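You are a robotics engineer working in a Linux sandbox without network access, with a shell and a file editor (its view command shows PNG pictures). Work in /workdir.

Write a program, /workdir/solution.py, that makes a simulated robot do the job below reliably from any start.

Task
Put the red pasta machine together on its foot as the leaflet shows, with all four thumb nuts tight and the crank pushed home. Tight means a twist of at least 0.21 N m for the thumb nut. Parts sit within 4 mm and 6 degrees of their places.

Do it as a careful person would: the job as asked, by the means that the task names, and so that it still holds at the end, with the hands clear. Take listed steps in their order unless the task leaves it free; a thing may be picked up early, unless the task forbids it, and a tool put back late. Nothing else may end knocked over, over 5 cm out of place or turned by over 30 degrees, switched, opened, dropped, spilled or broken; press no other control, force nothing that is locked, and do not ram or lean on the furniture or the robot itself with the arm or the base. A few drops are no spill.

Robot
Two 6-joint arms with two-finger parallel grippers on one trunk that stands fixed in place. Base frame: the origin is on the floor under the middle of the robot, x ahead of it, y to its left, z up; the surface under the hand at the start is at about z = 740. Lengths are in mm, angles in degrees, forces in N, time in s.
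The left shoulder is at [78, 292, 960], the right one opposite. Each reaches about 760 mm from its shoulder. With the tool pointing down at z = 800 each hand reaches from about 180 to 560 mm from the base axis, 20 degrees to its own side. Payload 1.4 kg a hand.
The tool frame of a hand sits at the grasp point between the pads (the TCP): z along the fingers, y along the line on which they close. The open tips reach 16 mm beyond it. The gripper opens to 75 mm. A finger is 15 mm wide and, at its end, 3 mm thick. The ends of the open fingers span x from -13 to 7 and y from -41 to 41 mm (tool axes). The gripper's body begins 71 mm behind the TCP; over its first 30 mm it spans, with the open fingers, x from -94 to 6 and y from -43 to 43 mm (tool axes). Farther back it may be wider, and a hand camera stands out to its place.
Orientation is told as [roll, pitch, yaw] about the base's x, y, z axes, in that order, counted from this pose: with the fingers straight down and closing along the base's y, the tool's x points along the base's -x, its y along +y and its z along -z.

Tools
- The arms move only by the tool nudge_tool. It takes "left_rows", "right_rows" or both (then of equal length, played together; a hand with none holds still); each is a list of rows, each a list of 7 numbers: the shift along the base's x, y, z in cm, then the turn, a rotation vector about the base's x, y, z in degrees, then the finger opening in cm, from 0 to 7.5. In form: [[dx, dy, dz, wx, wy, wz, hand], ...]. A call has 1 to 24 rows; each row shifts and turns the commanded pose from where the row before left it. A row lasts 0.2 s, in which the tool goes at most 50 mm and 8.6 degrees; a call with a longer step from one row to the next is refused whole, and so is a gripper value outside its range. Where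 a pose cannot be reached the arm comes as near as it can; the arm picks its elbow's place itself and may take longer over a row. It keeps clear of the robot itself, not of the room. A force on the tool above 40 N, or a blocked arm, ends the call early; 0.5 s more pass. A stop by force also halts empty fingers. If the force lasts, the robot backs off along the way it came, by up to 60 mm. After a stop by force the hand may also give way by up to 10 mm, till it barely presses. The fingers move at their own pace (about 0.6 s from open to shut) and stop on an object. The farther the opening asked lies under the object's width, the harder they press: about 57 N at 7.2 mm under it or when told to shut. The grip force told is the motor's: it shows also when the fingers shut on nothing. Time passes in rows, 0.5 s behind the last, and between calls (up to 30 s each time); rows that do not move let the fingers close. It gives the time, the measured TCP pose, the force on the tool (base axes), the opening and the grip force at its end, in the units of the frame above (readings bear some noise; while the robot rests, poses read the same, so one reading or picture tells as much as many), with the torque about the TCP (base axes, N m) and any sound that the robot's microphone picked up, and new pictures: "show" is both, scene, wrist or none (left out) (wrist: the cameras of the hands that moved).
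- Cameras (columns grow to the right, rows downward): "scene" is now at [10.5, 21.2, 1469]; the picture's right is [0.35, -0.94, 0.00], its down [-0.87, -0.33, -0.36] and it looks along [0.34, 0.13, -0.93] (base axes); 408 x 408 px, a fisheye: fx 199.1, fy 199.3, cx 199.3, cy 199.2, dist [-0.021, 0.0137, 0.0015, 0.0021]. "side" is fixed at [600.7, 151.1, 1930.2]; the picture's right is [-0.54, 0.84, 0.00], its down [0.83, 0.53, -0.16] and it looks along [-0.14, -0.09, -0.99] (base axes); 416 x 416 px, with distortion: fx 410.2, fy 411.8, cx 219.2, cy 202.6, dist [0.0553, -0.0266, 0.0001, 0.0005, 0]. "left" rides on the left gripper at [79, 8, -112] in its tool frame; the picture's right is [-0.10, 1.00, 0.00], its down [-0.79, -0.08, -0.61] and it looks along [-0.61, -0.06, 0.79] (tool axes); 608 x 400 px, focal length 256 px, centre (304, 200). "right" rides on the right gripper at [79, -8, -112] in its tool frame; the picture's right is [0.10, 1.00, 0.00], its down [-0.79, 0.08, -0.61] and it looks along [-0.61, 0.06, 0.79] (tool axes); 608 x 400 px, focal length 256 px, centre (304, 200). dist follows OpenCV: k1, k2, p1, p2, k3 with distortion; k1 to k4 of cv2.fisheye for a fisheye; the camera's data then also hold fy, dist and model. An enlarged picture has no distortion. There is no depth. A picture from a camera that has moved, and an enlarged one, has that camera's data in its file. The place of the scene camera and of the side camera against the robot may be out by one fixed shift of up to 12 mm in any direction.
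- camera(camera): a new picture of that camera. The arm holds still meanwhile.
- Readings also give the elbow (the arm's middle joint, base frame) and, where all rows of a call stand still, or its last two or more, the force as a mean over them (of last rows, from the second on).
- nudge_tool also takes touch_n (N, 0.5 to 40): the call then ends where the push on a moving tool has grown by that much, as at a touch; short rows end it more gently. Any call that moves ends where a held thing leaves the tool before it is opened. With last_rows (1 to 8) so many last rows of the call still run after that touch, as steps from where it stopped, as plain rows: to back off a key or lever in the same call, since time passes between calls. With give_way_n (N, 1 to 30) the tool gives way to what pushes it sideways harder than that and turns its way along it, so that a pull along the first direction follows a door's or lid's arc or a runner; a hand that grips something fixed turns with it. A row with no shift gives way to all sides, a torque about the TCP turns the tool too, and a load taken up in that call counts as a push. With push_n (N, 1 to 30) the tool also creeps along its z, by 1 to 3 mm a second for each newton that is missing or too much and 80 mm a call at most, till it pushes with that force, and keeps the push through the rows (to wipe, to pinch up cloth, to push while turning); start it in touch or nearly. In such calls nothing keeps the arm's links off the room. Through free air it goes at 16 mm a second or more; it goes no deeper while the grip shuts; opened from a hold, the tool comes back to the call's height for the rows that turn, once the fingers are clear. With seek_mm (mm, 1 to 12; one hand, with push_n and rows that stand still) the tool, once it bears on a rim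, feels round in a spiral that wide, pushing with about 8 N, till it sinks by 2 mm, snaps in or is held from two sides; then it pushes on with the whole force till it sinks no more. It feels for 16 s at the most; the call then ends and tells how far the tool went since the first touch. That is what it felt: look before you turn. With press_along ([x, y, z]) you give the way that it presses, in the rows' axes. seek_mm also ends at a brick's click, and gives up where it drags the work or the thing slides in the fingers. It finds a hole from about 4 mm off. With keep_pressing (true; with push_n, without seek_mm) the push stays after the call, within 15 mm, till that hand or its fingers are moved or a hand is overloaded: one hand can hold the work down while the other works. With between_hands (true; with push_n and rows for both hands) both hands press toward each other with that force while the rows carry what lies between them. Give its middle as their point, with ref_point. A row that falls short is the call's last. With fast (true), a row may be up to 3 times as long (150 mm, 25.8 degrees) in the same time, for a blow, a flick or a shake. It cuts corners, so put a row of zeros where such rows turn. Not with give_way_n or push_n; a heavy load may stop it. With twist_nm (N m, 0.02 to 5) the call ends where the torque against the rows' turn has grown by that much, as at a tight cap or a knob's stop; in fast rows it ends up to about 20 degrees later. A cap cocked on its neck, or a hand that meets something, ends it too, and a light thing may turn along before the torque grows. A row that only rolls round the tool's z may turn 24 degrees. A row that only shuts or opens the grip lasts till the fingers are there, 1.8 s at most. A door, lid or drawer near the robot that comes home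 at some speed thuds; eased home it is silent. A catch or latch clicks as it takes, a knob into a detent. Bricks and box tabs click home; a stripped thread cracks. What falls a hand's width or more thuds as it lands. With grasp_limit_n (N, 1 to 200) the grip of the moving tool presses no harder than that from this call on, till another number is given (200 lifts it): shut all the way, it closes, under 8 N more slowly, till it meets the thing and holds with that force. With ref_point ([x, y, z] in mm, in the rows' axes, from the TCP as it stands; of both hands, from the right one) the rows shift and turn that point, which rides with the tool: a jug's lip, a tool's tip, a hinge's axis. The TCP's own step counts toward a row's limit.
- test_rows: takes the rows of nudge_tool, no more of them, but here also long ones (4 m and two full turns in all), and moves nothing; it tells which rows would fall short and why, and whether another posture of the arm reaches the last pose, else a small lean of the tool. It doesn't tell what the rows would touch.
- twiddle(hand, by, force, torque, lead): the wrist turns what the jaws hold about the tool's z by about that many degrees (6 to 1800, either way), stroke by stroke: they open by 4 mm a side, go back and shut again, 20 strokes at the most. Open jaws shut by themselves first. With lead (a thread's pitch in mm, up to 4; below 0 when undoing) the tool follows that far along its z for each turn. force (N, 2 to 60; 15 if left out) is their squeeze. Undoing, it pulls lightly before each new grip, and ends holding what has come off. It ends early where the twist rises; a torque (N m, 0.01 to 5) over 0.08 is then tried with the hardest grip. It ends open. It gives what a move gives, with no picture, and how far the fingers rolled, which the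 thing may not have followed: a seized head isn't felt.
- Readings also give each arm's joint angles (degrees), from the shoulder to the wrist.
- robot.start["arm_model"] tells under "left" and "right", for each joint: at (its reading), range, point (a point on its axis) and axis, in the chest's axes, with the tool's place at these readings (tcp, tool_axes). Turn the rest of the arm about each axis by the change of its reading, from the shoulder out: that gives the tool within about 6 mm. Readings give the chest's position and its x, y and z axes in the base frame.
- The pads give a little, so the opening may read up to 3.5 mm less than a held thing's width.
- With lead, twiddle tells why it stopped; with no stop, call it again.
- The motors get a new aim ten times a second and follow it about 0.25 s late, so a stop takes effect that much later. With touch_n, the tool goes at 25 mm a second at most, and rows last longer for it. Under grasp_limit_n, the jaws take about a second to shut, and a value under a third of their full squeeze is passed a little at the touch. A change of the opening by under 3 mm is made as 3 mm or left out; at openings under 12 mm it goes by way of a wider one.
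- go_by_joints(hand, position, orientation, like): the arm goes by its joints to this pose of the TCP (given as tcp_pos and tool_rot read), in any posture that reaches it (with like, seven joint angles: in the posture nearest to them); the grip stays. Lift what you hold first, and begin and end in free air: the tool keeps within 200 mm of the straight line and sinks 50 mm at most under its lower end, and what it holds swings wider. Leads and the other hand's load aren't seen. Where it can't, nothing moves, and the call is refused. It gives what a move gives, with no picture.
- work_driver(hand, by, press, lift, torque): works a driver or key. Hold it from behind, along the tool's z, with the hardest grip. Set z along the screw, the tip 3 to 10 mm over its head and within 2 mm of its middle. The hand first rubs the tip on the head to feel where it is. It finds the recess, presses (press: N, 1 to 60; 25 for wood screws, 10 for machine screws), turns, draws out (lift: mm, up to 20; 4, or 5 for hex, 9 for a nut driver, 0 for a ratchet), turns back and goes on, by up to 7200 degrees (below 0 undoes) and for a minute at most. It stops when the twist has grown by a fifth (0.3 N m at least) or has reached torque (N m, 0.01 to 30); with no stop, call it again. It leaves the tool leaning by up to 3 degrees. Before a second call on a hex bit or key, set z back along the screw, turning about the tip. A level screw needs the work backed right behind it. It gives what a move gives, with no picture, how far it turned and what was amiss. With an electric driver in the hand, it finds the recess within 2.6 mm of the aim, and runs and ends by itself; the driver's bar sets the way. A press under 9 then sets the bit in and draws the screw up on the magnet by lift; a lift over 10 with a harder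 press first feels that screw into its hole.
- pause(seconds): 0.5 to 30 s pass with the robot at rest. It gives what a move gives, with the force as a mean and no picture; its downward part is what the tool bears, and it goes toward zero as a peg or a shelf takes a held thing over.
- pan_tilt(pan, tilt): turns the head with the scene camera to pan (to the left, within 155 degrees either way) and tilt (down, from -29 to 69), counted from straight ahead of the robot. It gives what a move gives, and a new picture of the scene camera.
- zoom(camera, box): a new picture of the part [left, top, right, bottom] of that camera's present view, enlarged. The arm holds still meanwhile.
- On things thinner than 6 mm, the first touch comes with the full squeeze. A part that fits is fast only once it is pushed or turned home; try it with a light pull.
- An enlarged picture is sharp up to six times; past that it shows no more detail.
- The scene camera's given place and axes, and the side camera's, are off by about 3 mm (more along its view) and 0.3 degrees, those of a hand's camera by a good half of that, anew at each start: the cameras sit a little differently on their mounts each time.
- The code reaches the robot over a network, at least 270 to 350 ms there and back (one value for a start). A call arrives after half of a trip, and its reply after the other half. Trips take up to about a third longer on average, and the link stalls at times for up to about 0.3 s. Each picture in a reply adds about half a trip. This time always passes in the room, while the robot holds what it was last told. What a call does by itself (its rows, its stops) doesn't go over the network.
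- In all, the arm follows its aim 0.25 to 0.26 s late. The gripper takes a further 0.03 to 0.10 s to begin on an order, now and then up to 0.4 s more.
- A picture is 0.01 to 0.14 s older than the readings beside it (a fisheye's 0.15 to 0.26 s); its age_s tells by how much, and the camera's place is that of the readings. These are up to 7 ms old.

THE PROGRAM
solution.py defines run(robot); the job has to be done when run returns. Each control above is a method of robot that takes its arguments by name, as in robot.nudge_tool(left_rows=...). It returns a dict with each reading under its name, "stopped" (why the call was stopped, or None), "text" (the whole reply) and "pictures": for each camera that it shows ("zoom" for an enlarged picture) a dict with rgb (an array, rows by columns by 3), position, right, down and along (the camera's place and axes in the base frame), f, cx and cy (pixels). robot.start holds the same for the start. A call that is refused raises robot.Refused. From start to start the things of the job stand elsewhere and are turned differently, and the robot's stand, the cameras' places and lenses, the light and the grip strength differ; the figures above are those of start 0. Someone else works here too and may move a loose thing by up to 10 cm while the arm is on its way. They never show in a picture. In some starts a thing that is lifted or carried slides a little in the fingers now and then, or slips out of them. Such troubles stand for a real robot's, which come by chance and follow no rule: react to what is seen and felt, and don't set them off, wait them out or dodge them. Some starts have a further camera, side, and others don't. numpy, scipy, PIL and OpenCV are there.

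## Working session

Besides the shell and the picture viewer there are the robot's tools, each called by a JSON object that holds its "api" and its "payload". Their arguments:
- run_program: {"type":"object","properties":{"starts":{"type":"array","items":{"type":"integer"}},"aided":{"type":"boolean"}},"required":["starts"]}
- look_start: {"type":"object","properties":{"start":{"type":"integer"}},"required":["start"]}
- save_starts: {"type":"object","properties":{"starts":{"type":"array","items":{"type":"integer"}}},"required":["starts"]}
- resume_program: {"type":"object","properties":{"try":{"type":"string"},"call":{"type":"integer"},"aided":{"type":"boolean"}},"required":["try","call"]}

Start 0 reads:
time_s: 0.0
left_tcp_pos: [272.0, 191.3, 1024.0]
left_tool_rot: [-1.4, -0.4, -0.5]
left_contact_force: [0.1, -0.5, 0.2]
left_wrist_torque: [-0.01, -0.03, 0.01]
left_gripper_width: 74.9
left_grip_force: 0.0
left_joint angles: [22.4, 1.2, 0.0, 93.3, 84.6, 88.8, 21.9]
left_elbow: [84.1, 289.9, 1224.0]
right_tcp_pos: [398.7, -300.5, 883.5]
right_tool_rot: [0.9, -0.8, 0.6]
right_contact_force: [0.3, 0.1, -0.2]
right_wrist_torque: [0.01, 0.01, 0.02]
right_gripper_width: 74.9
right_grip_force: 0.2
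right_joint angles: [-0.4, 26.5, 0.0, 93.8, 59.0, 89.1, -1.0]
right_elbow: [198.0, -300.9, 1195.9]
chest position: [0.0, 0.2, 960.1]
chest axes: [[1.0, 0.0, 0.0], [0.0, 1.0, 0.0], [0.0, 0.0, 1.0]]
head pan, tilt: [20.5, 68.8]
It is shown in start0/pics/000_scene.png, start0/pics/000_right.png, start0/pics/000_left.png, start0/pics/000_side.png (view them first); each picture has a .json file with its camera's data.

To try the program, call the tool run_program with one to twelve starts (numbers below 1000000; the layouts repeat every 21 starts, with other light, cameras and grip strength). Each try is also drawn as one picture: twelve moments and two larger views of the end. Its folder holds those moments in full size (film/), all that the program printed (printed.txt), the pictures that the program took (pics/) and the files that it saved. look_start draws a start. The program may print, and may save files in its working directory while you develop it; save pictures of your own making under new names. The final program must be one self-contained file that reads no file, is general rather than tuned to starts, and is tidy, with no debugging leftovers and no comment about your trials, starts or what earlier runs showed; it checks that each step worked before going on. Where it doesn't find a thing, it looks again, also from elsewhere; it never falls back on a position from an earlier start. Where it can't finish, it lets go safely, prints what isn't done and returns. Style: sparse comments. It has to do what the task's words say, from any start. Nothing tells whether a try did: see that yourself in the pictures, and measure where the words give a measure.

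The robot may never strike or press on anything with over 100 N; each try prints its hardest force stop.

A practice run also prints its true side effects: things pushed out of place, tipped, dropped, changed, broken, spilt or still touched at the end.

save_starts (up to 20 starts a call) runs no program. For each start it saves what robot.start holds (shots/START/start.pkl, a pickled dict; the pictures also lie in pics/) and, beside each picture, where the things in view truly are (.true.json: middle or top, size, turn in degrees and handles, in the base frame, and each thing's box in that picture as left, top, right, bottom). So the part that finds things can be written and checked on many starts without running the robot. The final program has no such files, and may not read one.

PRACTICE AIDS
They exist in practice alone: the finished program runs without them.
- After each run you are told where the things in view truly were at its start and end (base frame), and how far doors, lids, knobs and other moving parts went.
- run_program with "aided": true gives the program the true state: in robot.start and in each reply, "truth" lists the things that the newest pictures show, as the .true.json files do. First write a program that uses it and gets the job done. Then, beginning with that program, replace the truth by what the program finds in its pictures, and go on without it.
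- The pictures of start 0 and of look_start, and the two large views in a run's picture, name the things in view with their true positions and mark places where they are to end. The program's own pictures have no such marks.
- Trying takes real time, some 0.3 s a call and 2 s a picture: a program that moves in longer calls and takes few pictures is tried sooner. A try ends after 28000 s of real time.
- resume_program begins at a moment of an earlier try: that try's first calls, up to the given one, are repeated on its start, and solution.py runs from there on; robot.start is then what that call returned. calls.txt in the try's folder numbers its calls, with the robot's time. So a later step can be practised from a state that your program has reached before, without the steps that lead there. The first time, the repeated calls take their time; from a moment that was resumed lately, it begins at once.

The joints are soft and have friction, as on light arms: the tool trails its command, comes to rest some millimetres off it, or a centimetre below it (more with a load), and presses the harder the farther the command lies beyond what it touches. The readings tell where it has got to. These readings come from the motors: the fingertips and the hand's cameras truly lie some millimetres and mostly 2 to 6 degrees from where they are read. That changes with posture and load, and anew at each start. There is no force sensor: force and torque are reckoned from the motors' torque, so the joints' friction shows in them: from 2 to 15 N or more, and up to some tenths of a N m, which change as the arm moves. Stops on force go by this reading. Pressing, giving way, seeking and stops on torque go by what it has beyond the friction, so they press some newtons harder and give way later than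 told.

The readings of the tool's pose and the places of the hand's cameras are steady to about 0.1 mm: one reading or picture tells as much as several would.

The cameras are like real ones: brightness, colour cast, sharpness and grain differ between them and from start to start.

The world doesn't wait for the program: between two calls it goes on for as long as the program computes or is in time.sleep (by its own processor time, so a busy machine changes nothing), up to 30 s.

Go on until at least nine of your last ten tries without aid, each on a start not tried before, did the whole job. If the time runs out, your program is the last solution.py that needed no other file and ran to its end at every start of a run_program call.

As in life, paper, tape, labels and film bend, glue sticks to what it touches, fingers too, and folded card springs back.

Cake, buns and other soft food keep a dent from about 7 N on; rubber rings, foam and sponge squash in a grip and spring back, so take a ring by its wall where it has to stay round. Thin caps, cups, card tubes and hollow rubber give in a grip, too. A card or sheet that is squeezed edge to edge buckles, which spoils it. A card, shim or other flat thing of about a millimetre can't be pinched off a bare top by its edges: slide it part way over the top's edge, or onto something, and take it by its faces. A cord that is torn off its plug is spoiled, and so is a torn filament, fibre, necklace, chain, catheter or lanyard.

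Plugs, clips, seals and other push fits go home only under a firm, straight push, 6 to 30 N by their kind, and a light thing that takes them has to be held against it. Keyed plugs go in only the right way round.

```bash
cd /workdir; ls -laR . | head -100; nproc; free -g; python3 -V
```

```text
.:
total 16
drwxr-xr-x  4 agent agent 4096 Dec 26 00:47 .
drwxr-xr-x 22 root  root  4096 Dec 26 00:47 ..
drwxr-xr-x  2 agent agent 4096 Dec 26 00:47 pics
drwxr-xr-x  3 agent agent 4096 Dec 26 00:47 start0

./pics:
total 8
drwxr-xr-x 2 agent agent 4096 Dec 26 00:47 .
drwxr-xr-x 4 agent agent 4096 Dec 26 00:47 ..

./start0:
total 12
drwxr-xr-x 3 agent agent 4096 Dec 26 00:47 .
drwxr-xr-x 4 agent agent 4096 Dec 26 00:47 ..
drwxr-xr-x 2 agent agent 4096 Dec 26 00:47 pics

./start0/pics:
total 1244
drwxr-xr-x 2 agent agent   4096 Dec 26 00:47 .
drwxr-xr-x 3 agent agent   4096 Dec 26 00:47 ..
-rw-r--r-- 1 agent agent    196 Jan  1  1970 000_left.json
-rw-r--r-- 1 agent agent 342241 Jan  1  1970 000_left.png
-rw-r--r-- 1 agent agent    196 Jan  1  1970 000_right.json
-rw-r--r-- 1 agent agent 336026 Jan  1  1970 000_right.png
-rw-r--r-- 1 agent agent    268 Jan  1  1970 000_scene.json
-rw-r--r-- 1 agent agent 266941 Jan  1  1970 000_scene.png
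-rw-r--r-- 1 agent agent    274 Jan  1  1970 000_side.json
-rw-r--r-- 1 agent agent 293700 Jan  1  1970 000_side.png
2
               total        used        free      shared  buff/cache   available
Mem:               3           0           3           0           0           3
Swap:              0           0           0
Python 3.13.15
```

View /workdir/start0/pics/000_scene.png

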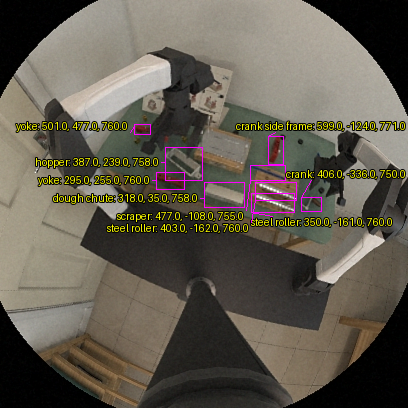

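View /workdir/start0/pics/000_right.png

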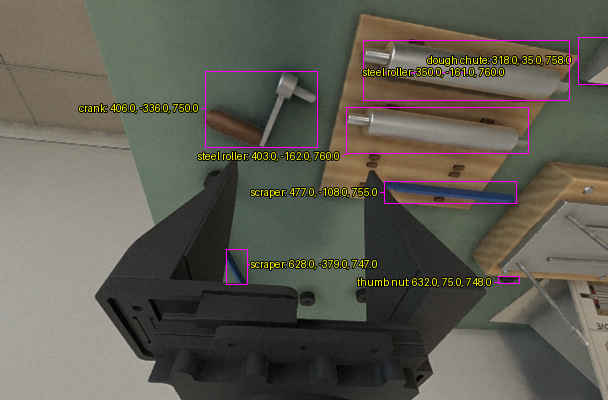

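View /workdir/start0/pics/000_left.png

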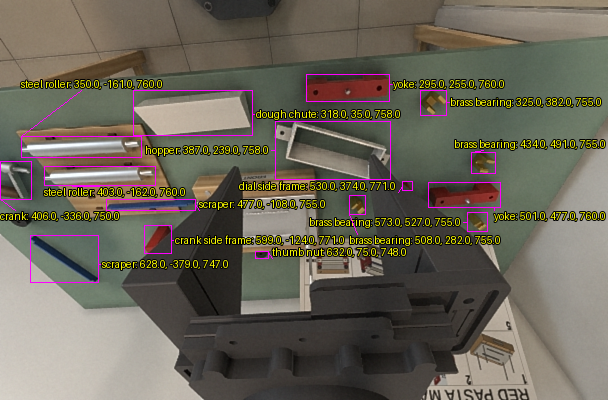

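View /workdir/start0/pics/000_side.png

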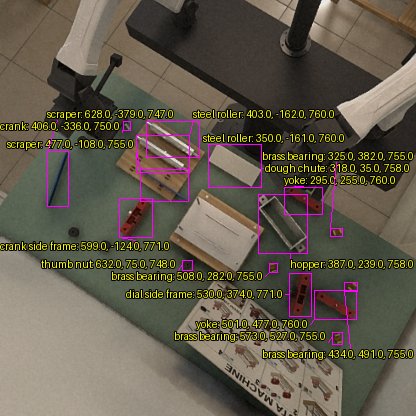

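{"api": "save_starts", "payload": {"starts": [0,1,2,3,4,5,6,7,8,9,10,11,12,13,14,15,16,17,18,19]}}

```text
shots/0: start.pkl, pics/000_scene.true.json, pics/000_right.true.json, pics/000_left.true.json, pics/000_side.true.json
shots/1: start.pkl, pics/000_scene.true.json, pics/000_right.true.json, pics/000_left.true.json, pics/000_side.true.json
shots/2: start.pkl, pics/000_scene.true.json, pics/000_right.true.json, pics/000_left.true.json, pics/000_side.true.json
shots/3: start.pkl, pics/000_scene.true.json, pics/000_right.true.json, pics/000_left.true.json, pics/000_side.true.json
shots/4: start.pkl, pics/000_scene.true.json, pics/000_right.true.json, pics/000_left.true.json, pics/000_side.true.json
shots/5: start.pkl, pics/000_scene.true.json, pics/000_right.true.json, pics/000_left.true.json, pics/000_side.true.json
shots/6: start.pkl, pics/000_scene.true.json, pics/000_right.true.json, pics/000_left.true.json, pics/000_side.true.json
shots/7: start.pkl, pics/000_scene.true.json, pics/000_right.true.json, pics/000_left.true.json, pics/000_side.true.json
shots/8: start.pkl, pics/000_scene.true.json, pics/000_right.true.json, pics/000_left.true.json, pics/000_side.true.json
shots/9: start.pkl, pics/000_scene.true.json, pics/000_right.true.json, pics/000_left.true.json, pics/000_side.true.json
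shots/10: start.pkl, pics/000_scene.true.json, pics/000_right.true.json, pics/000_left.true.json, pics/000_side.true.json
shots/11: start.pkl, pics/000_scene.true.json, pics/000_right.true.json, pics/000_left.true.json, pics/000_side.true.json
shots/12: start.pkl, pics/000_scene.true.json, pics/000_right.true.json, pics/000_left.true.json, pics/000_side.true.json
shots/13: start.pkl, pics/000_scene.true.json, pics/000_right.true.json, pics/000_left.true.json, pics/000_side.true.json
shots/14: start.pkl, pics/000_scene.true.json, pics/000_right.true.json, pics/000_left.true.json, pics/000_side.true.json
shots/15: start.pkl, pics/000_scene.true.json, pics/000_right.true.json, pics/000_left.true.json, pics/000_side.true.json
shots/16: start.pkl, pics/000_scene.true.json, pics/000_right.true.json, pics/000_left.true.json, pics/000_side.true.json
shots/17: start.pkl, pics/000_scene.true.json, pics/000_right.true.json, pics/000_left.true.json, pics/000_side.true.json
shots/18: start.pkl, pics/000_scene.true.json, pics/000_right.true.json, pics/000_left.true.json, pics/000_side.true.json
shots/19: start.pkl, pics/000_scene.true.json, pics/000_right.true.json, pics/000_left.true.json, pics/000_side.true.json
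```

```bash
cd /workdir; cat start0/pics/*.json; python3 -c "import cv2, scipy, numpy; print(cv2.__version__, scipy.__version__, numpy.__version__)"; pip list 2>/dev/null; which gcc g++ cc
```

```text
{"position": [191.7, 202.6, 1134.0], "right": [0.1075, 0.9938, -0.0248], "down": [0.782, -0.0691, 0.6194], "along": [0.6139, -0.086, -0.7847], "f": 256.2, "cx": 304.0, "cy": 200.0, "age_s": 0.027}{"position": [318.9, -311.5, 994.0], "right": [-0.1074, 0.9942, 0.0131], "down": [0.7779, 0.0758, 0.6238], "along": [0.6191, 0.0772, -0.7815], "f": 256.2, "cx": 304.0, "cy": 200.0, "age_s": 0.047}{"position": [10.5, 21.2, 1469.0], "right": [0.3507, -0.9365, 0.0], "down": [-0.8728, -0.3269, -0.3624], "along": [0.3393, 0.1271, -0.932], "f": 199.1, "cx": 199.3, "cy": 199.2, "fy": 199.3, "dist": [-0.021, 0.0137, 0.0015, 0.0021], "model": "fisheye", "age_s": 0.255}{"position": [600.7, 151.1, 1930.2], "right": [-0.5409, 0.8411, 0.0], "down": [0.8299, 0.5337, -0.1624], "along": [-0.1366, -0.0878, -0.9867], "f": 410.2, "cx": 219.2, "cy": 202.6, "fy": 411.8, "dist": [0.0553, -0.0266, 0.0001, 0.0005, 0], "model": "radial", "age_s": 0.057}4.12.0 1.16.1 2.3.5which: no gcc in (/usr/local/sbin:/usr/local/bin:/usr/sbin:/usr/bin:/sbin:/bin)
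which: no g++ in (/usr/local/sbin:/usr/local/bin:/usr/sbin:/usr/bin:/sbin:/bin)
which: no cc in (/usr/local/sbin:/usr/local/bin:/usr/sbin:/usr/bin:/sbin:/bin)
```

```bash
cd /workdir; ls -la shots/0 shots/0/pics; cat shots/0/pics/000_side.true.json; echo; python3 -c "
import pickle
d=pickle.load(open('shots/0/start.pkl','rb'))
for k,v in d.items():
    if k=='pictures':
        for c,p in v.items(): print(c,{a:(b if a!='rgb' else b.shape) for a,b in p.items()})
    else: print(k,':',v)
"
```

```text
shots/0:
total 2440
drwxr-xr-x  3 agent agent    4096 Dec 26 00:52 .
drwxr-xr-x 22 agent agent    4096 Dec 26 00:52 ..
drwxr-xr-x  2 agent agent    4096 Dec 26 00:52 pics
-rw-r--r--  1 agent agent 2483075 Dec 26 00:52 start.pkl

shots/0/pics:
total 1256
drwxr-xr-x 2 agent agent   4096 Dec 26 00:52 .
drwxr-xr-x 3 agent agent   4096 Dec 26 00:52 ..
-rw-r--r-- 1 agent agent    196 Jan  1  1970 000_left.json
-rw-r--r-- 1 agent agent 332397 Jan  1  1970 000_left.png
-rw-r--r-- 1 agent agent   2733 Jan  1  1970 000_left.true.json
-rw-r--r-- 1 agent agent    196 Jan  1  1970 000_right.json
-rw-r--r-- 1 agent agent 346306 Jan  1  1970 000_right.png
-rw-r--r-- 1 agent agent   2478 Jan  1  1970 000_right.true.json
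-rw-r--r-- 1 agent agent    268 Jan  1  1970 000_scene.json
-rw-r--r-- 1 agent agent 269033 Jan  1  1970 000_scene.png
-rw-r--r-- 1 agent agent   2540 Jan  1  1970 000_scene.true.json
-rw-r--r-- 1 agent agent    274 Jan  1  1970 000_side.json
-rw-r--r-- 1 agent agent 287484 Jan  1  1970 000_side.png
-rw-r--r-- 1 agent agent   2741 Jan  1  1970 000_side.true.json
{"time_s": 0.0, "things": [{"name": "dial side frame", "centre": [530.0, 374.0, 771.0], "size": [34.0, 110.0, 62.0], "yaw": 106.0, "tilt": 0, "foot_top_z": [740.0, 802.0], "box": [289, 273, 311, 316]}, {"name": "crank side frame", "centre": [599.0, -124.0, 771.0], "size": [34.0, 110.0, 62.0], "yaw": -90.0, "tilt": 0, "foot_top_z": [740.0, 802.0], "box": [119, 198, 152, 237]}, {"name": "dough chute", "centre": [318.0, 35.0, 758.0], "size": [149.0, 52.0, 36.0], "yaw": 91.0, "tilt": 0, "foot_top_z": [740.0, 776.0], "box": [208, 144, 261, 187]}, {"name": "scraper", "centre": [477.0, -108.0, 755.0], "size": [166.0, 4.0, 15.0], "yaw": 89.0, "tilt": 0, "foot_top_z": [748.0, 763.0], "box": [140, 169, 188, 201]}, {"name": "steel roller", "centre": [350.0, -161.0, 760.0], "size": [186.0, 25.0, 25.0], "yaw": -91.0, "tilt": 1, "foot_top_z": [748.0, 773.0], "box": [146, 121, 199, 157]}, {"name": "yoke", "centre": [501.0, 477.0, 760.0], "size": [22.0, 110.0, 41.0], "yaw": 2.0, "tilt": 0, "foot_top_z": [740.0, 781.0], "box": [314, 290, 356, 319]}, {"name": "scraper", "centre": [628.0, -379.0, 747.0], "size": [166.0, 4.0, 15.0], "yaw": -163.0, "tilt": 0, "foot_top_z": [740.0, 755.0], "box": [47, 151, 68, 206]}, {"name": "steel roller", "centre": [403.0, -162.0, 760.0], "size": [186.0, 25.0, 25.0], "yaw": -91.0, "tilt": 1, "foot_top_z": [748.0, 773.0], "box": [136, 135, 189, 172]}, {"name": "yoke", "centre": [295.0, 255.0, 760.0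], "size": [22.0, 110.0, 41.0], "yaw": -1.0, "tilt": 0, "foot_top_z": [740.0, 781.0], "box": [284, 187, 322, 214]}, {"name": "brass bearing", "centre": [573.0, 527.0, 755.0], "size": [14.0, 23.0, 30.0], "yaw": -40.0, "tilt": 0, "foot_top_z": [740.0, 770.0], "box": [332, 332, 342, 344]}, {"name": "brass bearing", "centre": [434.0, 491.0, 755.0], "size": [14.0, 23.0, 30.0], "yaw": -103.0, "tilt": 0, "foot_top_z": [740.0, 770.0], "box": [344, 282, 357, 291]}, {"name": "brass bearing", "centre": [325.0, 382.0, 755.0], "size": [14.0, 23.0, 30.0], "yaw": 50.0, "tilt": 0, "foot_top_z": [740.0, 770.0], "box": [330, 228, 342, 236]}, {"name": "brass bearing", "centre": [508.0, 282.0, 755.0], "size": [14.0, 23.0, 30.0], "yaw": -43.0, "tilt": 0, "foot_top_z": [740.0, 770.0], "box": [269, 263, 277, 272]}, {"name": "hopper", "centre": [387.0, 239.0, 758.0], "size": [194.0, 58.0, 36.0], "yaw": -110.0, "tilt": 0, "foot_top_z": [740.0, 776.0], "box": [258, 194, 307, 253]}, {"name": "crank", "centre": [406.0, -336.0, 750.0], "size": [86.0, 20.0, 78.0], "yaw": -108.0, "tilt": 90, "foot_top_z": [740.0, 760.0], "box": [123, 121, 130, 130]}, {"name": "thumb nut", "centre": [632.0, 75.0, 748.0], "size": [28.0, 28.0, 17.0], "yaw": -105.0, "tilt": 0, "foot_top_z": [740.0, 757.0], "box": [182, 260, 192, 270]}]}
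stopped : None
text : time_s: 0.0
left_tcp_pos: [272.0, 191.3, 1024.0]
left_tool_rot: [-1.4, -0.4, -0.5]
left_contact_force: [0.1, -0.5, 0.2]
left_wrist_torque: [-0.01, -0.03, 0.01]
left_gripper_width: 74.9
left_grip_force: 0.0
left_joint angles: [22.4, 1.2, 0.0, 93.3, 84.6, 88.8, 21.9]
left_elbow: [84.1, 289.9, 1224.0]
right_tcp_pos: [398.7, -300.5, 883.5]
right_tool_rot: [0.9, -0.8, 0.6]
right_contact_force: [0.3, 0.1, -0.2]
right_wrist_torque: [0.01, 0.01, 0.02]
right_gripper_width: 74.9
right_grip_force: 0.2
right_joint angles: [-0.4, 26.5, 0.0, 93.8, 59.0, 89.1, -1.0]
right_elbow: [198.0, -300.9, 1195.9]
chest position: [0.0, 0.2, 960.1]
chest axes: [[1.0, 0.0, 0.0], [0.0, 1.0, 0.0], [0.0, 0.0, 1.0]]
head pan, tilt: [20.5, 68.8]
time_s : 0.0
left_tcp_pos : [272.0, 191.3, 1024.0]
left_tool_rot : [-1.4, -0.4, -0.5]
left_contact_force : [0.1, -0.5, 0.2]
left_wrist_torque : [-0.01, -0.03, 0.01]
left_gripper_width : 74.9
left_grip_force : 0.0
left_joint angles : [22.4, 1.2, 0.0, 93.3, 84.6, 88.8, 21.9]
left_elbow : [84.1, 289.9, 1224.0]
right_tcp_pos : [398.7, -300.5, 883.5]
right_tool_rot : [0.9, -0.8, 0.6]
right_contact_force : [0.3, 0.1, -0.2]
right_wrist_torque : [0.01, 0.01, 0.02]
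right_gripper_width : 74.9
right_grip_force : 0.2
right_joint angles : [-0.4, 26.5, 0.0, 93.8, 59.0, 89.1, -1.0]
right_elbow : [198.0, -300.9, 1195.9]
chest position : [0.0, 0.2, 960.1]
chest axes : [[1.0, 0.0, 0.0], [0.0, 1.0, 0.0], [0.0, 0.0, 1.0]]
head pan, tilt : [20.5, 68.8]
scene {'position': array([  10.5,   21.2, 1469. ]), 'right': array([ 0.3507, -0.9365,  0.    ]), 'down': array([-0.8728, -0.3269, -0.3624]), 'along': array([ 0.3393,  0.1271, -0.932 ]), 'f': 199.1, 'cx': 199.3, 'cy': 199.2, 'fy': 199.3, 'dist': array([-0.021 ,  0.0137,  0.0015,  0.0021]), 'model': 'fisheye', 'age_s': 0.255, 'rgb': (408, 408, 3)}
right {'position': array([ 318.9, -311.5,  994. ]), 'right': array([-0.1074,  0.9942,  0.0131]), 'down': array([0.7779, 0.0758, 0.6238]), 'along': array([ 0.6191,  0.0772, -0.7815]), 'f': 256.2, 'cx': 304.0, 'cy': 200.0, 'age_s': 0.047, 'rgb': (400, 608, 3)}
left {'position': array([ 191.7,  202.6, 1134. ]), 'right': array([ 0.1075,  0.9938, -0.0248]), 'down': array([ 0.782 , -0.0691,  0.6194]), 'along': array([ 0.6139, -0.086 , -0.7847]), 'f': 256.2, 'cx': 304.0, 'cy': 200.0, 'age_s': 0.027, 'rgb': (400, 608, 3)}
side {'position': array([ 600.7,  151.1, 1930.2]), 'right': array([-0.5409,  0.8411,  0.    ]), 'down': array([ 0.8299,  0.5337, -0.1624]), 'along': array([-0.1366, -0.0878, -0.9867]), 'f': 410.2, 'cx': 219.2, 'cy': 202.6, 'fy': 411.8, 'dist': array([ 0.0553, -0.0266,  0.0001,  0.0005,  0.    ]), 'model': 'radial', 'age_s': 0.057, 'rgb': (416, 416, 3)}
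arm_model : {'left': {'at': [22.38, 1.21, 0.0, 93.35, 84.56, 88.84, 21.88], 'range': [[-148.0, 173.0], [-88.0, 118.0], [0.0, 0.0], [2.0, 175.0], [-88.0, 88.0], [2.0, 178.0], [-118.0, 118.0]], 'point': [[60.0, 300.0, -40.9], [78.5, 292.4, 0.0], [78.5, 292.4, 0.0], [83.6, 290.2, 263.9], [313.9, 195.4, 304.3], [351.5, 180.0, 230.9], [315.2, 194.2, 195.0]], 'axis': [[0.0, 0.0, -1.0], [0.3807, 0.9247, 0.0], [0.0, 0.0, 0.0], [0.3807, 0.9247, 0.0], [0.3807, 0.9247, 0.0], [0.9246, -0.3807, 0.0154], [-0.0065, 0.0247, 0.9997]], 'slides': [False, False, False, False, False, False, False], 'tcp': [272.0, 191.3, 63.8], 'tool_axes': [[-0.9999, 0.0087, -0.0067], [0.0089, 0.9997, -0.0246], [0.0065, -0.0247, -0.9997]]}, 'right': {'at': [-0.38, 26.53, 0.0, 93.78, 58.95, 89.08, -1.01], 'range': [[-148.0, 173.0], [-88.0, 118.0], [0.0, 0.0], [2.0, 175.0], [-88.0, 88.0], [2.0, 178.0], [-118.0, 118.0]], 'point': [[60.0, -300.0, -40.9], [80.0, -300.1, 0.0], [80.0, -300.1, 0.0], [197.9, -300.9, 236.2], [439.7, -302.5, 164.3], [480.2, -302.8, 90.9], [441.1, -302.0, 55.1]], 'axis': [[0.0, 0.0, 1.0], [0.0067, 1.0, 0.0], [0.0, 0.0, 0.0], [0.0067, 1.0, 0.0], [0.0067, 1.0, 0.0], [-0.9999, 0.0067, -0.0129], [0.013, 0.016, -0.9998]], 'slides': [False, False, False, False, False, False, False], 'tcp': [398.8, -300.4, -76.5], 'tool_axes': [[-0.9999, -0.011, -0.0132], [-0.0112, 0.9998, 0.0158], [0.013, 0.016, -0.9998]]}}
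```

{"api": "save_starts", "payload": {"starts": [20,21,22,23,24,25,26,27,28,29,30,31,32,33,34,35,36,37,38,39]}}

```text
shots/20: start.pkl, pics/000_scene.true.json, pics/000_right.true.json, pics/000_left.true.json, pics/000_side.true.json
shots/21: start.pkl, pics/000_scene.true.json, pics/000_right.true.json, pics/000_left.true.json, pics/000_side.true.json
shots/22: start.pkl, pics/000_scene.true.json, pics/000_right.true.json, pics/000_left.true.json, pics/000_side.true.json
shots/23: start.pkl, pics/000_scene.true.json, pics/000_right.true.json, pics/000_left.true.json, pics/000_side.true.json
shots/24: start.pkl, pics/000_scene.true.json, pics/000_right.true.json, pics/000_left.true.json, pics/000_side.true.json
shots/25: start.pkl, pics/000_scene.true.json, pics/000_right.true.json, pics/000_left.true.json, pics/000_side.true.json
shots/26: start.pkl, pics/000_scene.true.json, pics/000_right.true.json, pics/000_left.true.json, pics/000_side.true.json
shots/27: start.pkl, pics/000_scene.true.json, pics/000_right.true.json, pics/000_left.true.json, pics/000_side.true.json
shots/28: start.pkl, pics/000_scene.true.json, pics/000_right.true.json, pics/000_left.true.json, pics/000_side.true.json
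shots/29: start.pkl, pics/000_scene.true.json, pics/000_right.true.json, pics/000_left.true.json, pics/000_side.true.json
shots/30: start.pkl, pics/000_scene.true.json, pics/000_right.true.json, pics/000_left.true.json, pics/000_side.true.json
shots/31: start.pkl, pics/000_scene.true.json, pics/000_right.true.json, pics/000_left.true.json, pics/000_side.true.json
shots/32: start.pkl, pics/000_scene.true.json, pics/000_right.true.json, pics/000_left.true.json, pics/000_side.true.json
shots/33: start.pkl, pics/000_scene.true.json, pics/000_right.true.json, pics/000_left.true.json, pics/000_side.true.json
shots/34: start.pkl, pics/000_scene.true.json, pics/000_right.true.json, pics/000_left.true.json, pics/000_side.true.json
shots/35: start.pkl, pics/000_scene.true.json, pics/000_right.true.json, pics/000_left.true.json, pics/000_side.true.json
shots/36: start.pkl, pics/000_scene.true.json, pics/000_right.true.json, pics/000_left.true.json, pics/000_side.true.json
shots/37: start.pkl, pics/000_scene.true.json, pics/000_right.true.json, pics/000_left.true.json, pics/000_side.true.json
shots/38: start.pkl, pics/000_scene.true.json, pics/000_right.true.json, pics/000_left.true.json, pics/000_side.true.json
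shots/39: start.pkl, pics/000_scene.true.json, pics/000_right.true.json, pics/000_left.true.json, pics/000_side.true.json
```

```bash
cd /workdir; mkdir -p v; cat > mont.py <<'E'
import sys,cv2,numpy as np
def mont(files,out,cols=3,scale=1.0,label=True):
    ims=[]
    for f in files:
        im=cv2.imread(f) if isinstance(f,str) else f
        if im is None: continue
        im=cv2.resize(im,None,fx=scale,fy=scale,interpolation=cv2.INTER_CUBIC if scale>1 else cv2.INTER_AREA)
        if label and isinstance(f,str): cv2.putText(im,'/'.join(f.split('/')[-3:]).replace('pics/',''),(3,14),0,0.45,(0,255,255),1)
        ims.append(im)
    h=max(i.shape[0] for i in ims);w=max(i.shape[1] for i in ims)
    rows=(len(ims)+cols-1)//cols
    M=np.zeros((rows*h,cols*w,3),np.uint8)
    for k,i in enumerate(ims): M[k//cols*h:k//cols*h+i.shape[0],k%cols*w:k%cols*w+i.shape[1]]=i
    cv2.imwrite(out,M)
if __name__=='__main__':
    mont(sys.argv[4:],sys.argv[1],int(sys.argv[2]),float(sys.argv[3]))
E
python3 mont.py v/a.png 4 1 shots/{0..11}/pics/000_side.png;python3 mont.py v/b.png 4 1 shots/{12..23}/pics/000_side.png
```

```text
(no output)
```

View /workdir/v/a.png

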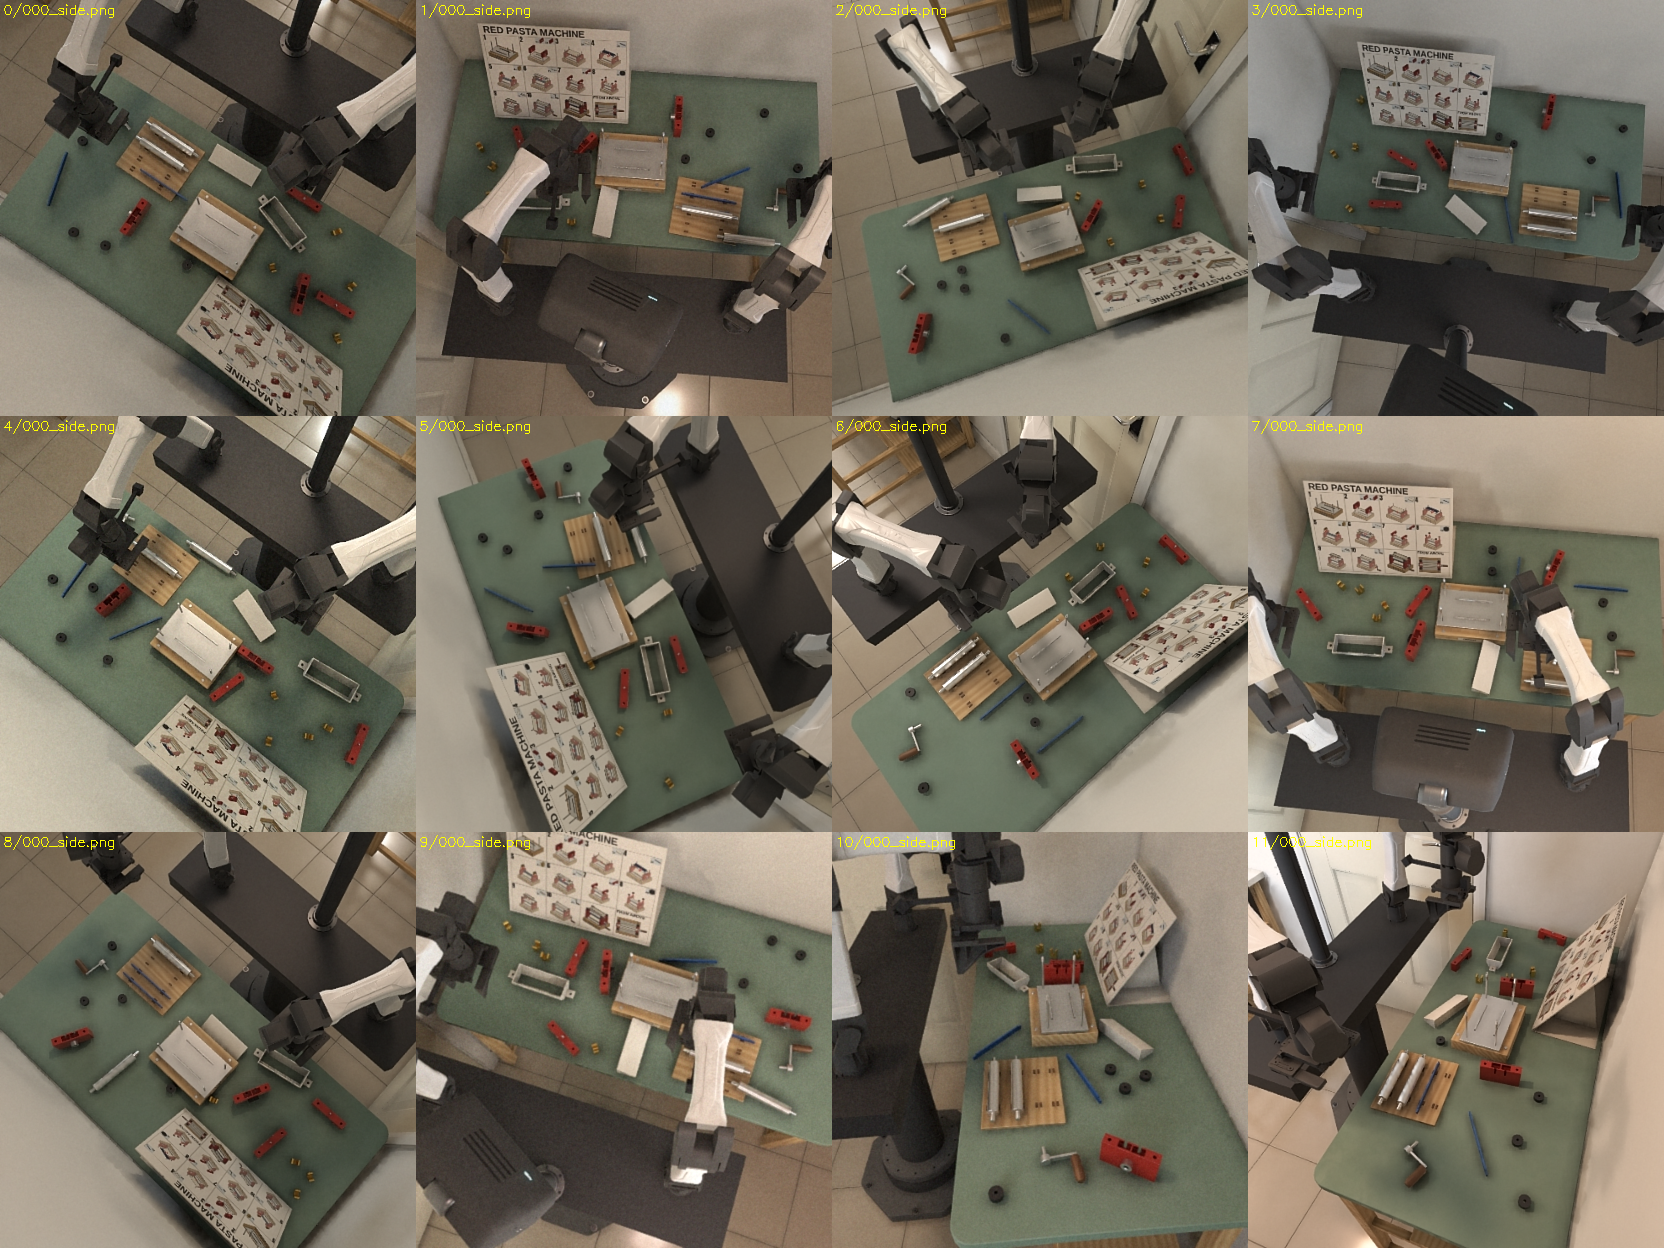

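View /workdir/v/b.png

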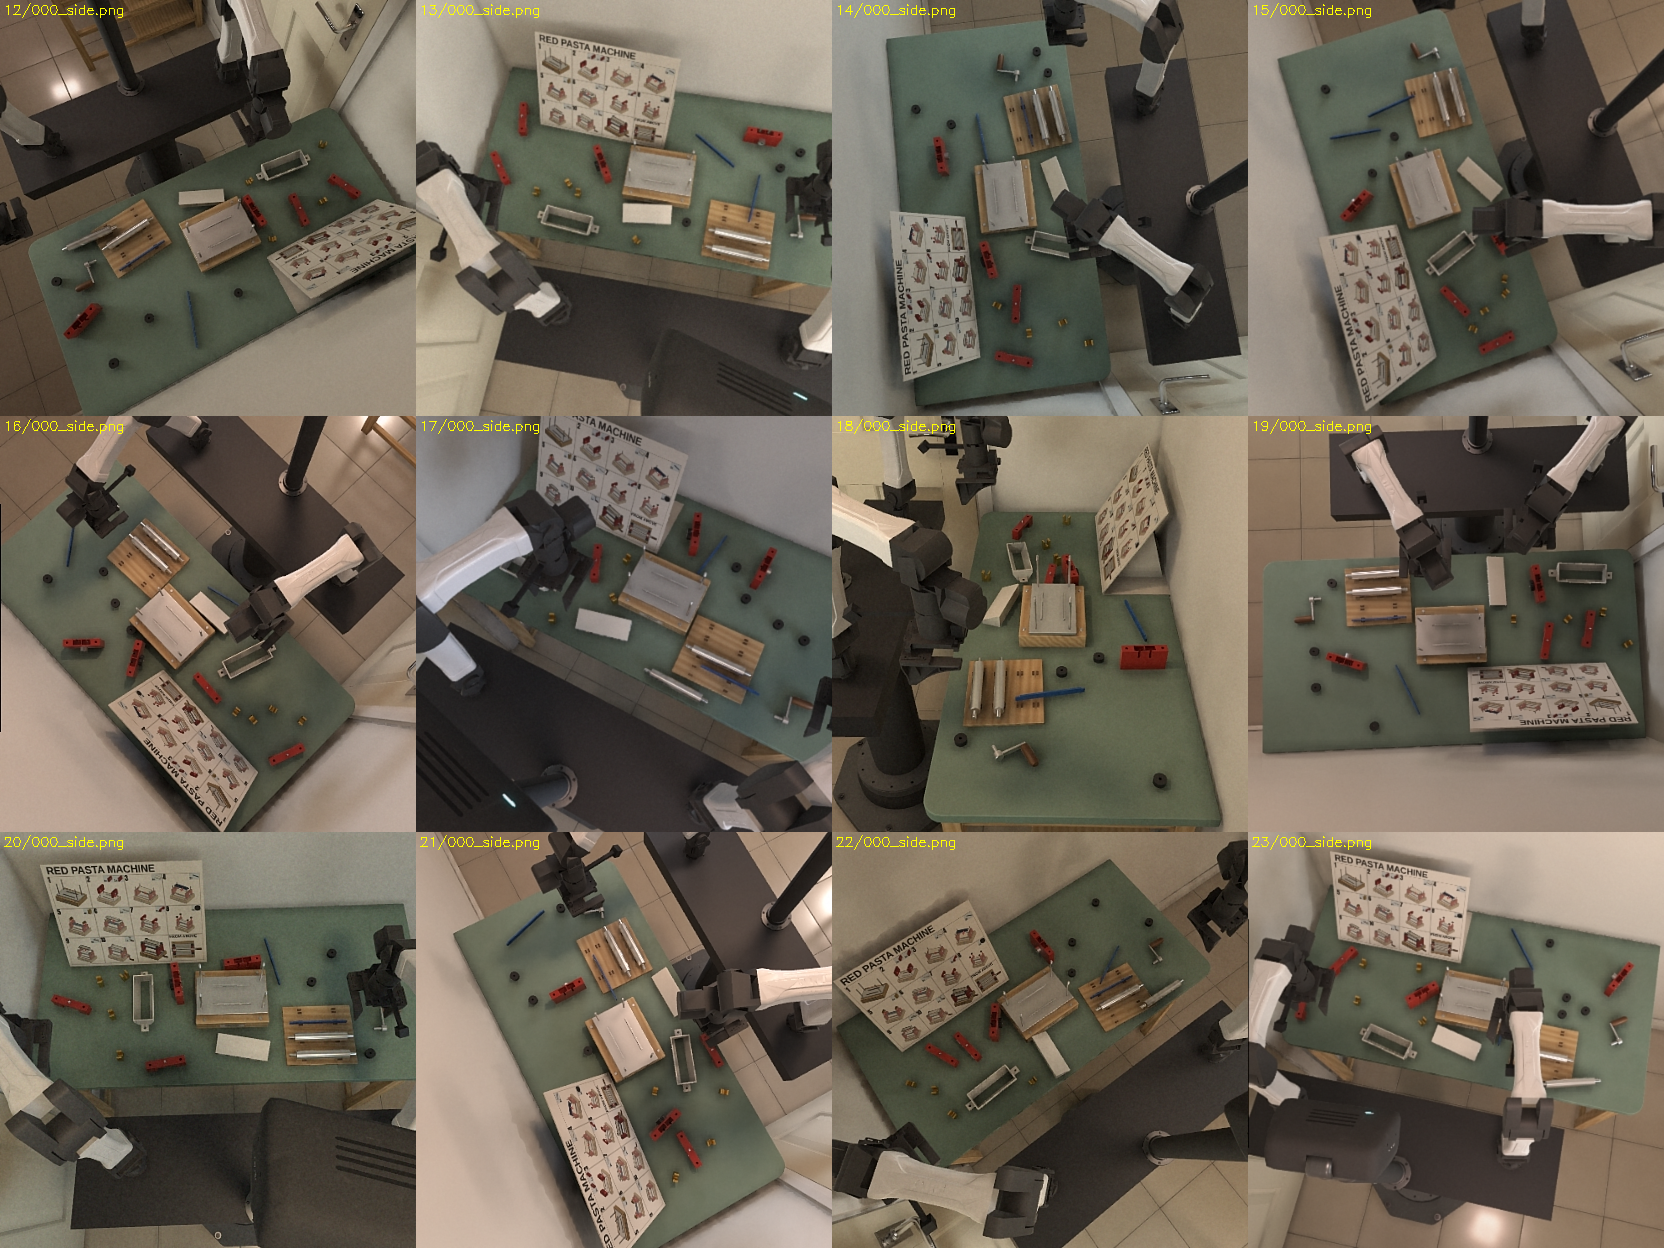

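```bash
cd /workdir; cat > solution.py <<'E'
import numpy as np, cv2, time
def save(n,p): cv2.imwrite(n+'.png',p['rgb'][:,:,::-1])
def run(robot):
    print([m for m in dir(robot) if not m.startswith('_')])
    print(robot.start.get('truth'))
    r=robot.zoom(camera='side',box=[36,25,126,115]); print(r['text']); print({k:v for k,v in r['pictures']['zoom'].items() if k!='rgb'}, r['pictures']['zoom']['rgb'].shape)
    r=robot.zoom(camera='side',box=[120,25,210,115])
    r=robot.zoom(camera='side',box=[36,60,126,150])
    r=robot.zoom(camera='side',box=[120,60,210,150])
    r=robot.pan_tilt(pan=20,tilt=45); print(r['text'])
    r=robot.zoom(camera='scene',box=[100,100,300,300]);print({k:v for k,v in r['pictures']['zoom'].items() if k!='rgb'}, r['pictures']['zoom']['rgb'].shape)
    r=robot.zoom(camera='left',box=[152,0,456,200]);print({k:v for k,v in r['pictures']['zoom'].items() if k!='rgb'}, r['pictures']['zoom']['rgb'].shape)
    r=robot.zoom(camera='left',box=[0,0,608,400]);print({k:v for k,v in r['pictures']['zoom'].items() if k!='rgb'}, r['pictures']['zoom']['rgb'].shape)
    r=robot.zoom(camera='left',box=[200,0,400,200]);print({k:v for k,v in r['pictures']['zoom'].items() if k!='rgb'}, r['pictures']['zoom']['rgb'].shape)
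    print(r.keys())
E
```

```text
(no output)
```

{"api": "run_program", "payload": {"starts": [20], "aided": true}}

```text
start 20: the program ran to its end; ended at 6 s after 9 calls; force stops 0; side effects: none; picture: runs/003_start20/film.png
truly, at the start (base frame, mm): dial side frame middle [562.0, 214.0, 771.0], turned -82.0 degrees; crank side frame middle [625.0, 14.0, 771.0], turned 7.0 degrees; dough chute middle [363.0, 23.0, 758.0], turned -101.0 degrees; scraper middle [435.0, -200.0, 755.0], turned -90.0 degrees; steel roller middle [335.0, -200.0, 760.0], turned -90.0 degrees; yoke middle [511.0, 520.0, 760.0], turned -19.0 degrees; scraper middle [645.0, -82.0, 747.0], turned -168.0 degrees; steel roller middle [388.0, -200.0, 760.0], turned -90.0 degrees; yoke middle [323.0, 241.0, 760.0], turned -171.0 degrees; brass bearing middle [476.0, 401.0, 755.0], turned -71.0 degrees; brass bearing middle [602.0, 370.0, 755.0], turned 43.0 degrees; brass bearing middle [585.0, 442.0, 755.0], turned 105.0 degrees; brass bearing middle [350.0, 371.0, 755.0], turned -89.0 degrees; hopper middle [520.0, 308.0, 758.0], turned -178.0 degrees; crank middle [440.0, -401.0, 750.0], turned -91.0 degrees; thumb nut middle [531.0, -439.0, 748.0], turned -143.0 degrees
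truly, at the end (base frame, mm): dial side frame middle [562.0, 214.0, 771.0], turned -82.0 degrees; crank side frame middle [625.0, 14.0, 771.0], turned 7.0 degrees; dough chute middle [363.0, 23.0, 758.0], turned -101.0 degrees; scraper middle [435.0, -200.0, 755.0], turned -90.0 degrees; steel roller middle [335.0, -200.0, 760.0], turned -90.0 degrees; yoke middle [511.0, 520.0, 760.0], turned -19.0 degrees; scraper middle [645.0, -82.0, 747.0], turned -168.0 degrees; steel roller middle [388.0, -200.0, 760.0], turned -90.0 degrees; yoke middle [323.0, 241.0, 760.0], turned -171.0 degrees; brass bearing middle [476.0, 401.0, 755.0], turned -71.0 degrees; brass bearing middle [602.0, 370.0, 755.0], turned 43.0 degrees; brass bearing middle [585.0, 442.0, 755.0], turned 105.0 degrees; brass bearing middle [350.0, 371.0, 755.0], turned -89.0 degrees; hopper middle [520.0, 308.0, 758.0], turned -178.0 degrees; crank middle [440.0, -401.0, 750.0], turned -91.0 degrees; thumb nut middle [531.0, -439.0, 748.0], turned -143.0 degrees
, 'centre': [520.0, 308.0, 758.0], 'size': [194.0, 58.0, 36.0], 'yaw': -178.0, 'tilt': 0, 'foot_top_z': [740.0, 776.0]}, {'name': 'crank', 'centre': [440.0, -401.0, 750.0], 'size': [86.0, 20.0, 78.0], 'yaw': -91.0, 'tilt': 90, 'foot_top_z': [740.0, 760.0]}, {'name': 'thumb nut', 'centre': [531.0, -439.0, 748.0], 'size': [28.0, 28.0, 17.0], 'yaw': -143.0, 'tilt': 0, 'foot_top_z': [740.0, 757.0]}]
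4.68 times; it has an f, cx and cy of its own
{'position': array([   6.1,  100.7, 1878.5]), 'right': array([-0.0316, -0.9995,  0.    ]), 'down': array([-0.9406,  0.0298, -0.3381]), 'along': array([ 0.3379, -0.0107, -0.9411]), 'f': 1928.7, 'cx': 847.1, 'cy': 818.9, 'age_s': 0.088} (416, 416, 3)
time_s: 3.8
left_tcp_pos: [236.9, 492.6, 1020.6]
left_tool_rot: [0.8, 0.9, 0.9]
left_contact_force: [0.4, -0.1, 0.0]
left_wrist_torque: [0.01, -0.02, -0.02]
left_gripper_width: 75.0
left_grip_force: 0.1
left_joint angles: [-40.5, 5.4, 0.0, 89.8, 85.0, 91.2, -39.6]
left_elbow: [94.0, 329.1, 1223.1]
right_tcp_pos: [399.7, -303.5, 883.3]
right_tool_rot: [-1.0, -1.0, 0.8]
right_contact_force: [0.5, 0.3, 0.4]
right_wrist_torque: [0.01, 0.02, 0.02]
right_gripper_width: 75.0
right_grip_force: 0.1
right_joint angles: [0.0, 26.5, 0.0, 93.8, 58.7, 91.0, -0.8]
right_elbow: [198.2, -299.9, 1196.0]
chest position: [-0.1, -0.2, 960.0]
chest axes: [[1.0, 0.0, 0.0], [0.0, 1.0, 0.0], [0.0, 0.0, 1.0]]
head pan, tilt: [20.1, 45.0]
{'position': array([  38.4,   30.8, 1500.5]), 'right': array([ 0.3434, -0.9392,  0.    ]), 'down': array([-0.6638, -0.2427, -0.7074]), 'along': array([ 0.6644,  0.2429, -0.7068]), 'f': 331.6, 'cx': 202.1, 'cy': 201.8, 'age_s': 0.196} (408, 408, 3)
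{'position': array([ 159.5,  497.6, 1133.4]), 'right': array([0.0816, 0.9966, 0.0121]), 'down': array([ 0.7986, -0.0727,  0.5974]), 'along': array([ 0.5963, -0.039 , -0.8019]), 'f': 512.4, 'cx': 304.0, 'cy': 400.0, 'age_s': 0.022} (400, 608, 3)
{'position': array([ 159.5,  497.6, 1133.4]), 'right': array([0.0816, 0.9966, 0.0121]), 'down': array([ 0.7986, -0.0727,  0.5974]), 'along': array([ 0.5963, -0.0391, -0.8019]), 'f': 256.2, 'cx': 304.0, 'cy': 200.0, 'age_s': 0.023} (400, 608, 3)
{'position': array([ 159.5,  497.6, 1133.4]), 'right': array([0.0816, 0.9966, 0.0121]), 'down': array([ 0.7986, -0.0727,  0.5974]), 'along': array([ 0.5963, -0.0391, -0.8019]), 'f': 512.4, 'cx': 312.0, 'cy': 400.0, 'age_s': 0.027} (400, 608, 3)
dict_keys(['stopped', 'text', '2.00 times; it has an f, cx and cy of its own', 'truth', 'pictures'])
```

```bash
cd /workdir; ls runs/003_start20 runs/003_start20/*; head -c 1500 runs/003_start20/printed.txt; cat runs/003_start20/calls.txt; python3 mont.py v/a.png 2 1.9 runs/003_start20/pics/00[1-4]*.png
```

```text
runs/003_start20/calls.txt
runs/003_start20/film.png
runs/003_start20/printed.txt
runs/003_start20/solution.py

runs/003_start20:
calls.txt
film
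film.png
pics
printed.txt
solution.py

runs/003_start20/film:
00_0s.png
01_0s.png
02_0s.png
03_4s.png
04_4s.png
05_4s.png
06_4s.png
07_4s.png
08_4s.png
09_6s.png
10_6s.png
11_6s.png

runs/003_start20/pics:
000_left.json
000_left.png
000_right.json
000_right.png
000_scene.json
000_scene.png
000_side.json
000_side.png
001_zoom.json
001_zoom.png
002_zoom.json
002_zoom.png
003_zoom.json
003_zoom.png
004_zoom.json
004_zoom.png
005_scene.json
005_scene.png
006_zoom.json
006_zoom.png
007_zoom.json
007_zoom.png
008_zoom.json
008_zoom.png
009_zoom.json
009_zoom.png
['Refused', 'start']
[{'name': 'dial side frame', 'centre': [562.0, 214.0, 771.0], 'size': [34.0, 110.0, 62.0], 'yaw': -82.0, 'tilt': 0, 'foot_top_z': [740.0, 802.0]}, {'name': 'crank side frame', 'centre': [625.0, 14.0, 771.0], 'size': [34.0, 110.0, 62.0], 'yaw': 7.0, 'tilt': 0, 'foot_top_z': [740.0, 802.0]}, {'name': 'dough chute', 'centre': [363.0, 23.0, 758.0], 'size': [149.0, 52.0, 36.0], 'yaw': -101.0, 'tilt': 0, 'foot_top_z': [740.0, 776.0]}, {'name': 'scraper', 'centre': [435.0, -200.0, 755.0], 'size': [166.0, 4.0, 15.0], 'yaw': -90.0, 'tilt': 0, 'foot_top_z': [748.0, 763.0]}, {'name': 'steel roller', 'centre': [335.0, -200.0, 760.0], 'size': [186.0, 25.0, 25.0], 'yaw': -90.0, 'tilt': 1, 'foot_top_z': [748.0, 773.0]}, {'name': 'yoke', 'centre': [511.0, 520.0, 760.0], 'size': [22.0, 110.0, 41.0], 'yaw': -19.0, 'tilt': 0, 'foot_top_z': [740.0, 781.0]}, {'name': 'scraper', 'centre': [645.0, -82.0, 747.0], 'size': [166.0, 4.0, 15.0], 'yaw': -168.0, 'tilt': 0, 'foot_top_z': [740.0, 755.0]}, {'name': 'steel roller', 'centre': [388.0, -200.0, 760.0], 'size': [186.0, 25.0, 25.0], 'yaw': -90.0, 'tilt': 1, 'foot_top_z': [748.0, 773.0]}, {'name': 'yoke', 'centre': [323.0, 241.0, 760.0], 'size': [22.0, 110.0, 41.0], 'yaw':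 -171.0, 'tilt': 0, 'foot_top_z': [740.0, 781.0]}, {'name': 'brass bearing', 'centre': [476.0, 401.0, 755.0], 'size': [14.0, 23.0, 30.0], 'yaw': -71.0, 'tilt': 0, 'foot_top_z': [740.0, 770.0]}, {'name': 'brass bearing', 'centre': [602.0, 370.0, 755.0], 'size': [1 0.2 s zoom
2 0.9 s zoom
3 1.4 s zoom
4 1.9 s zoom
5 3.8 s pan_tilt
6 4.2 s zoom
7 4.8 s zoom
8 5.2 s zoom
9 5.7 s zoom
```

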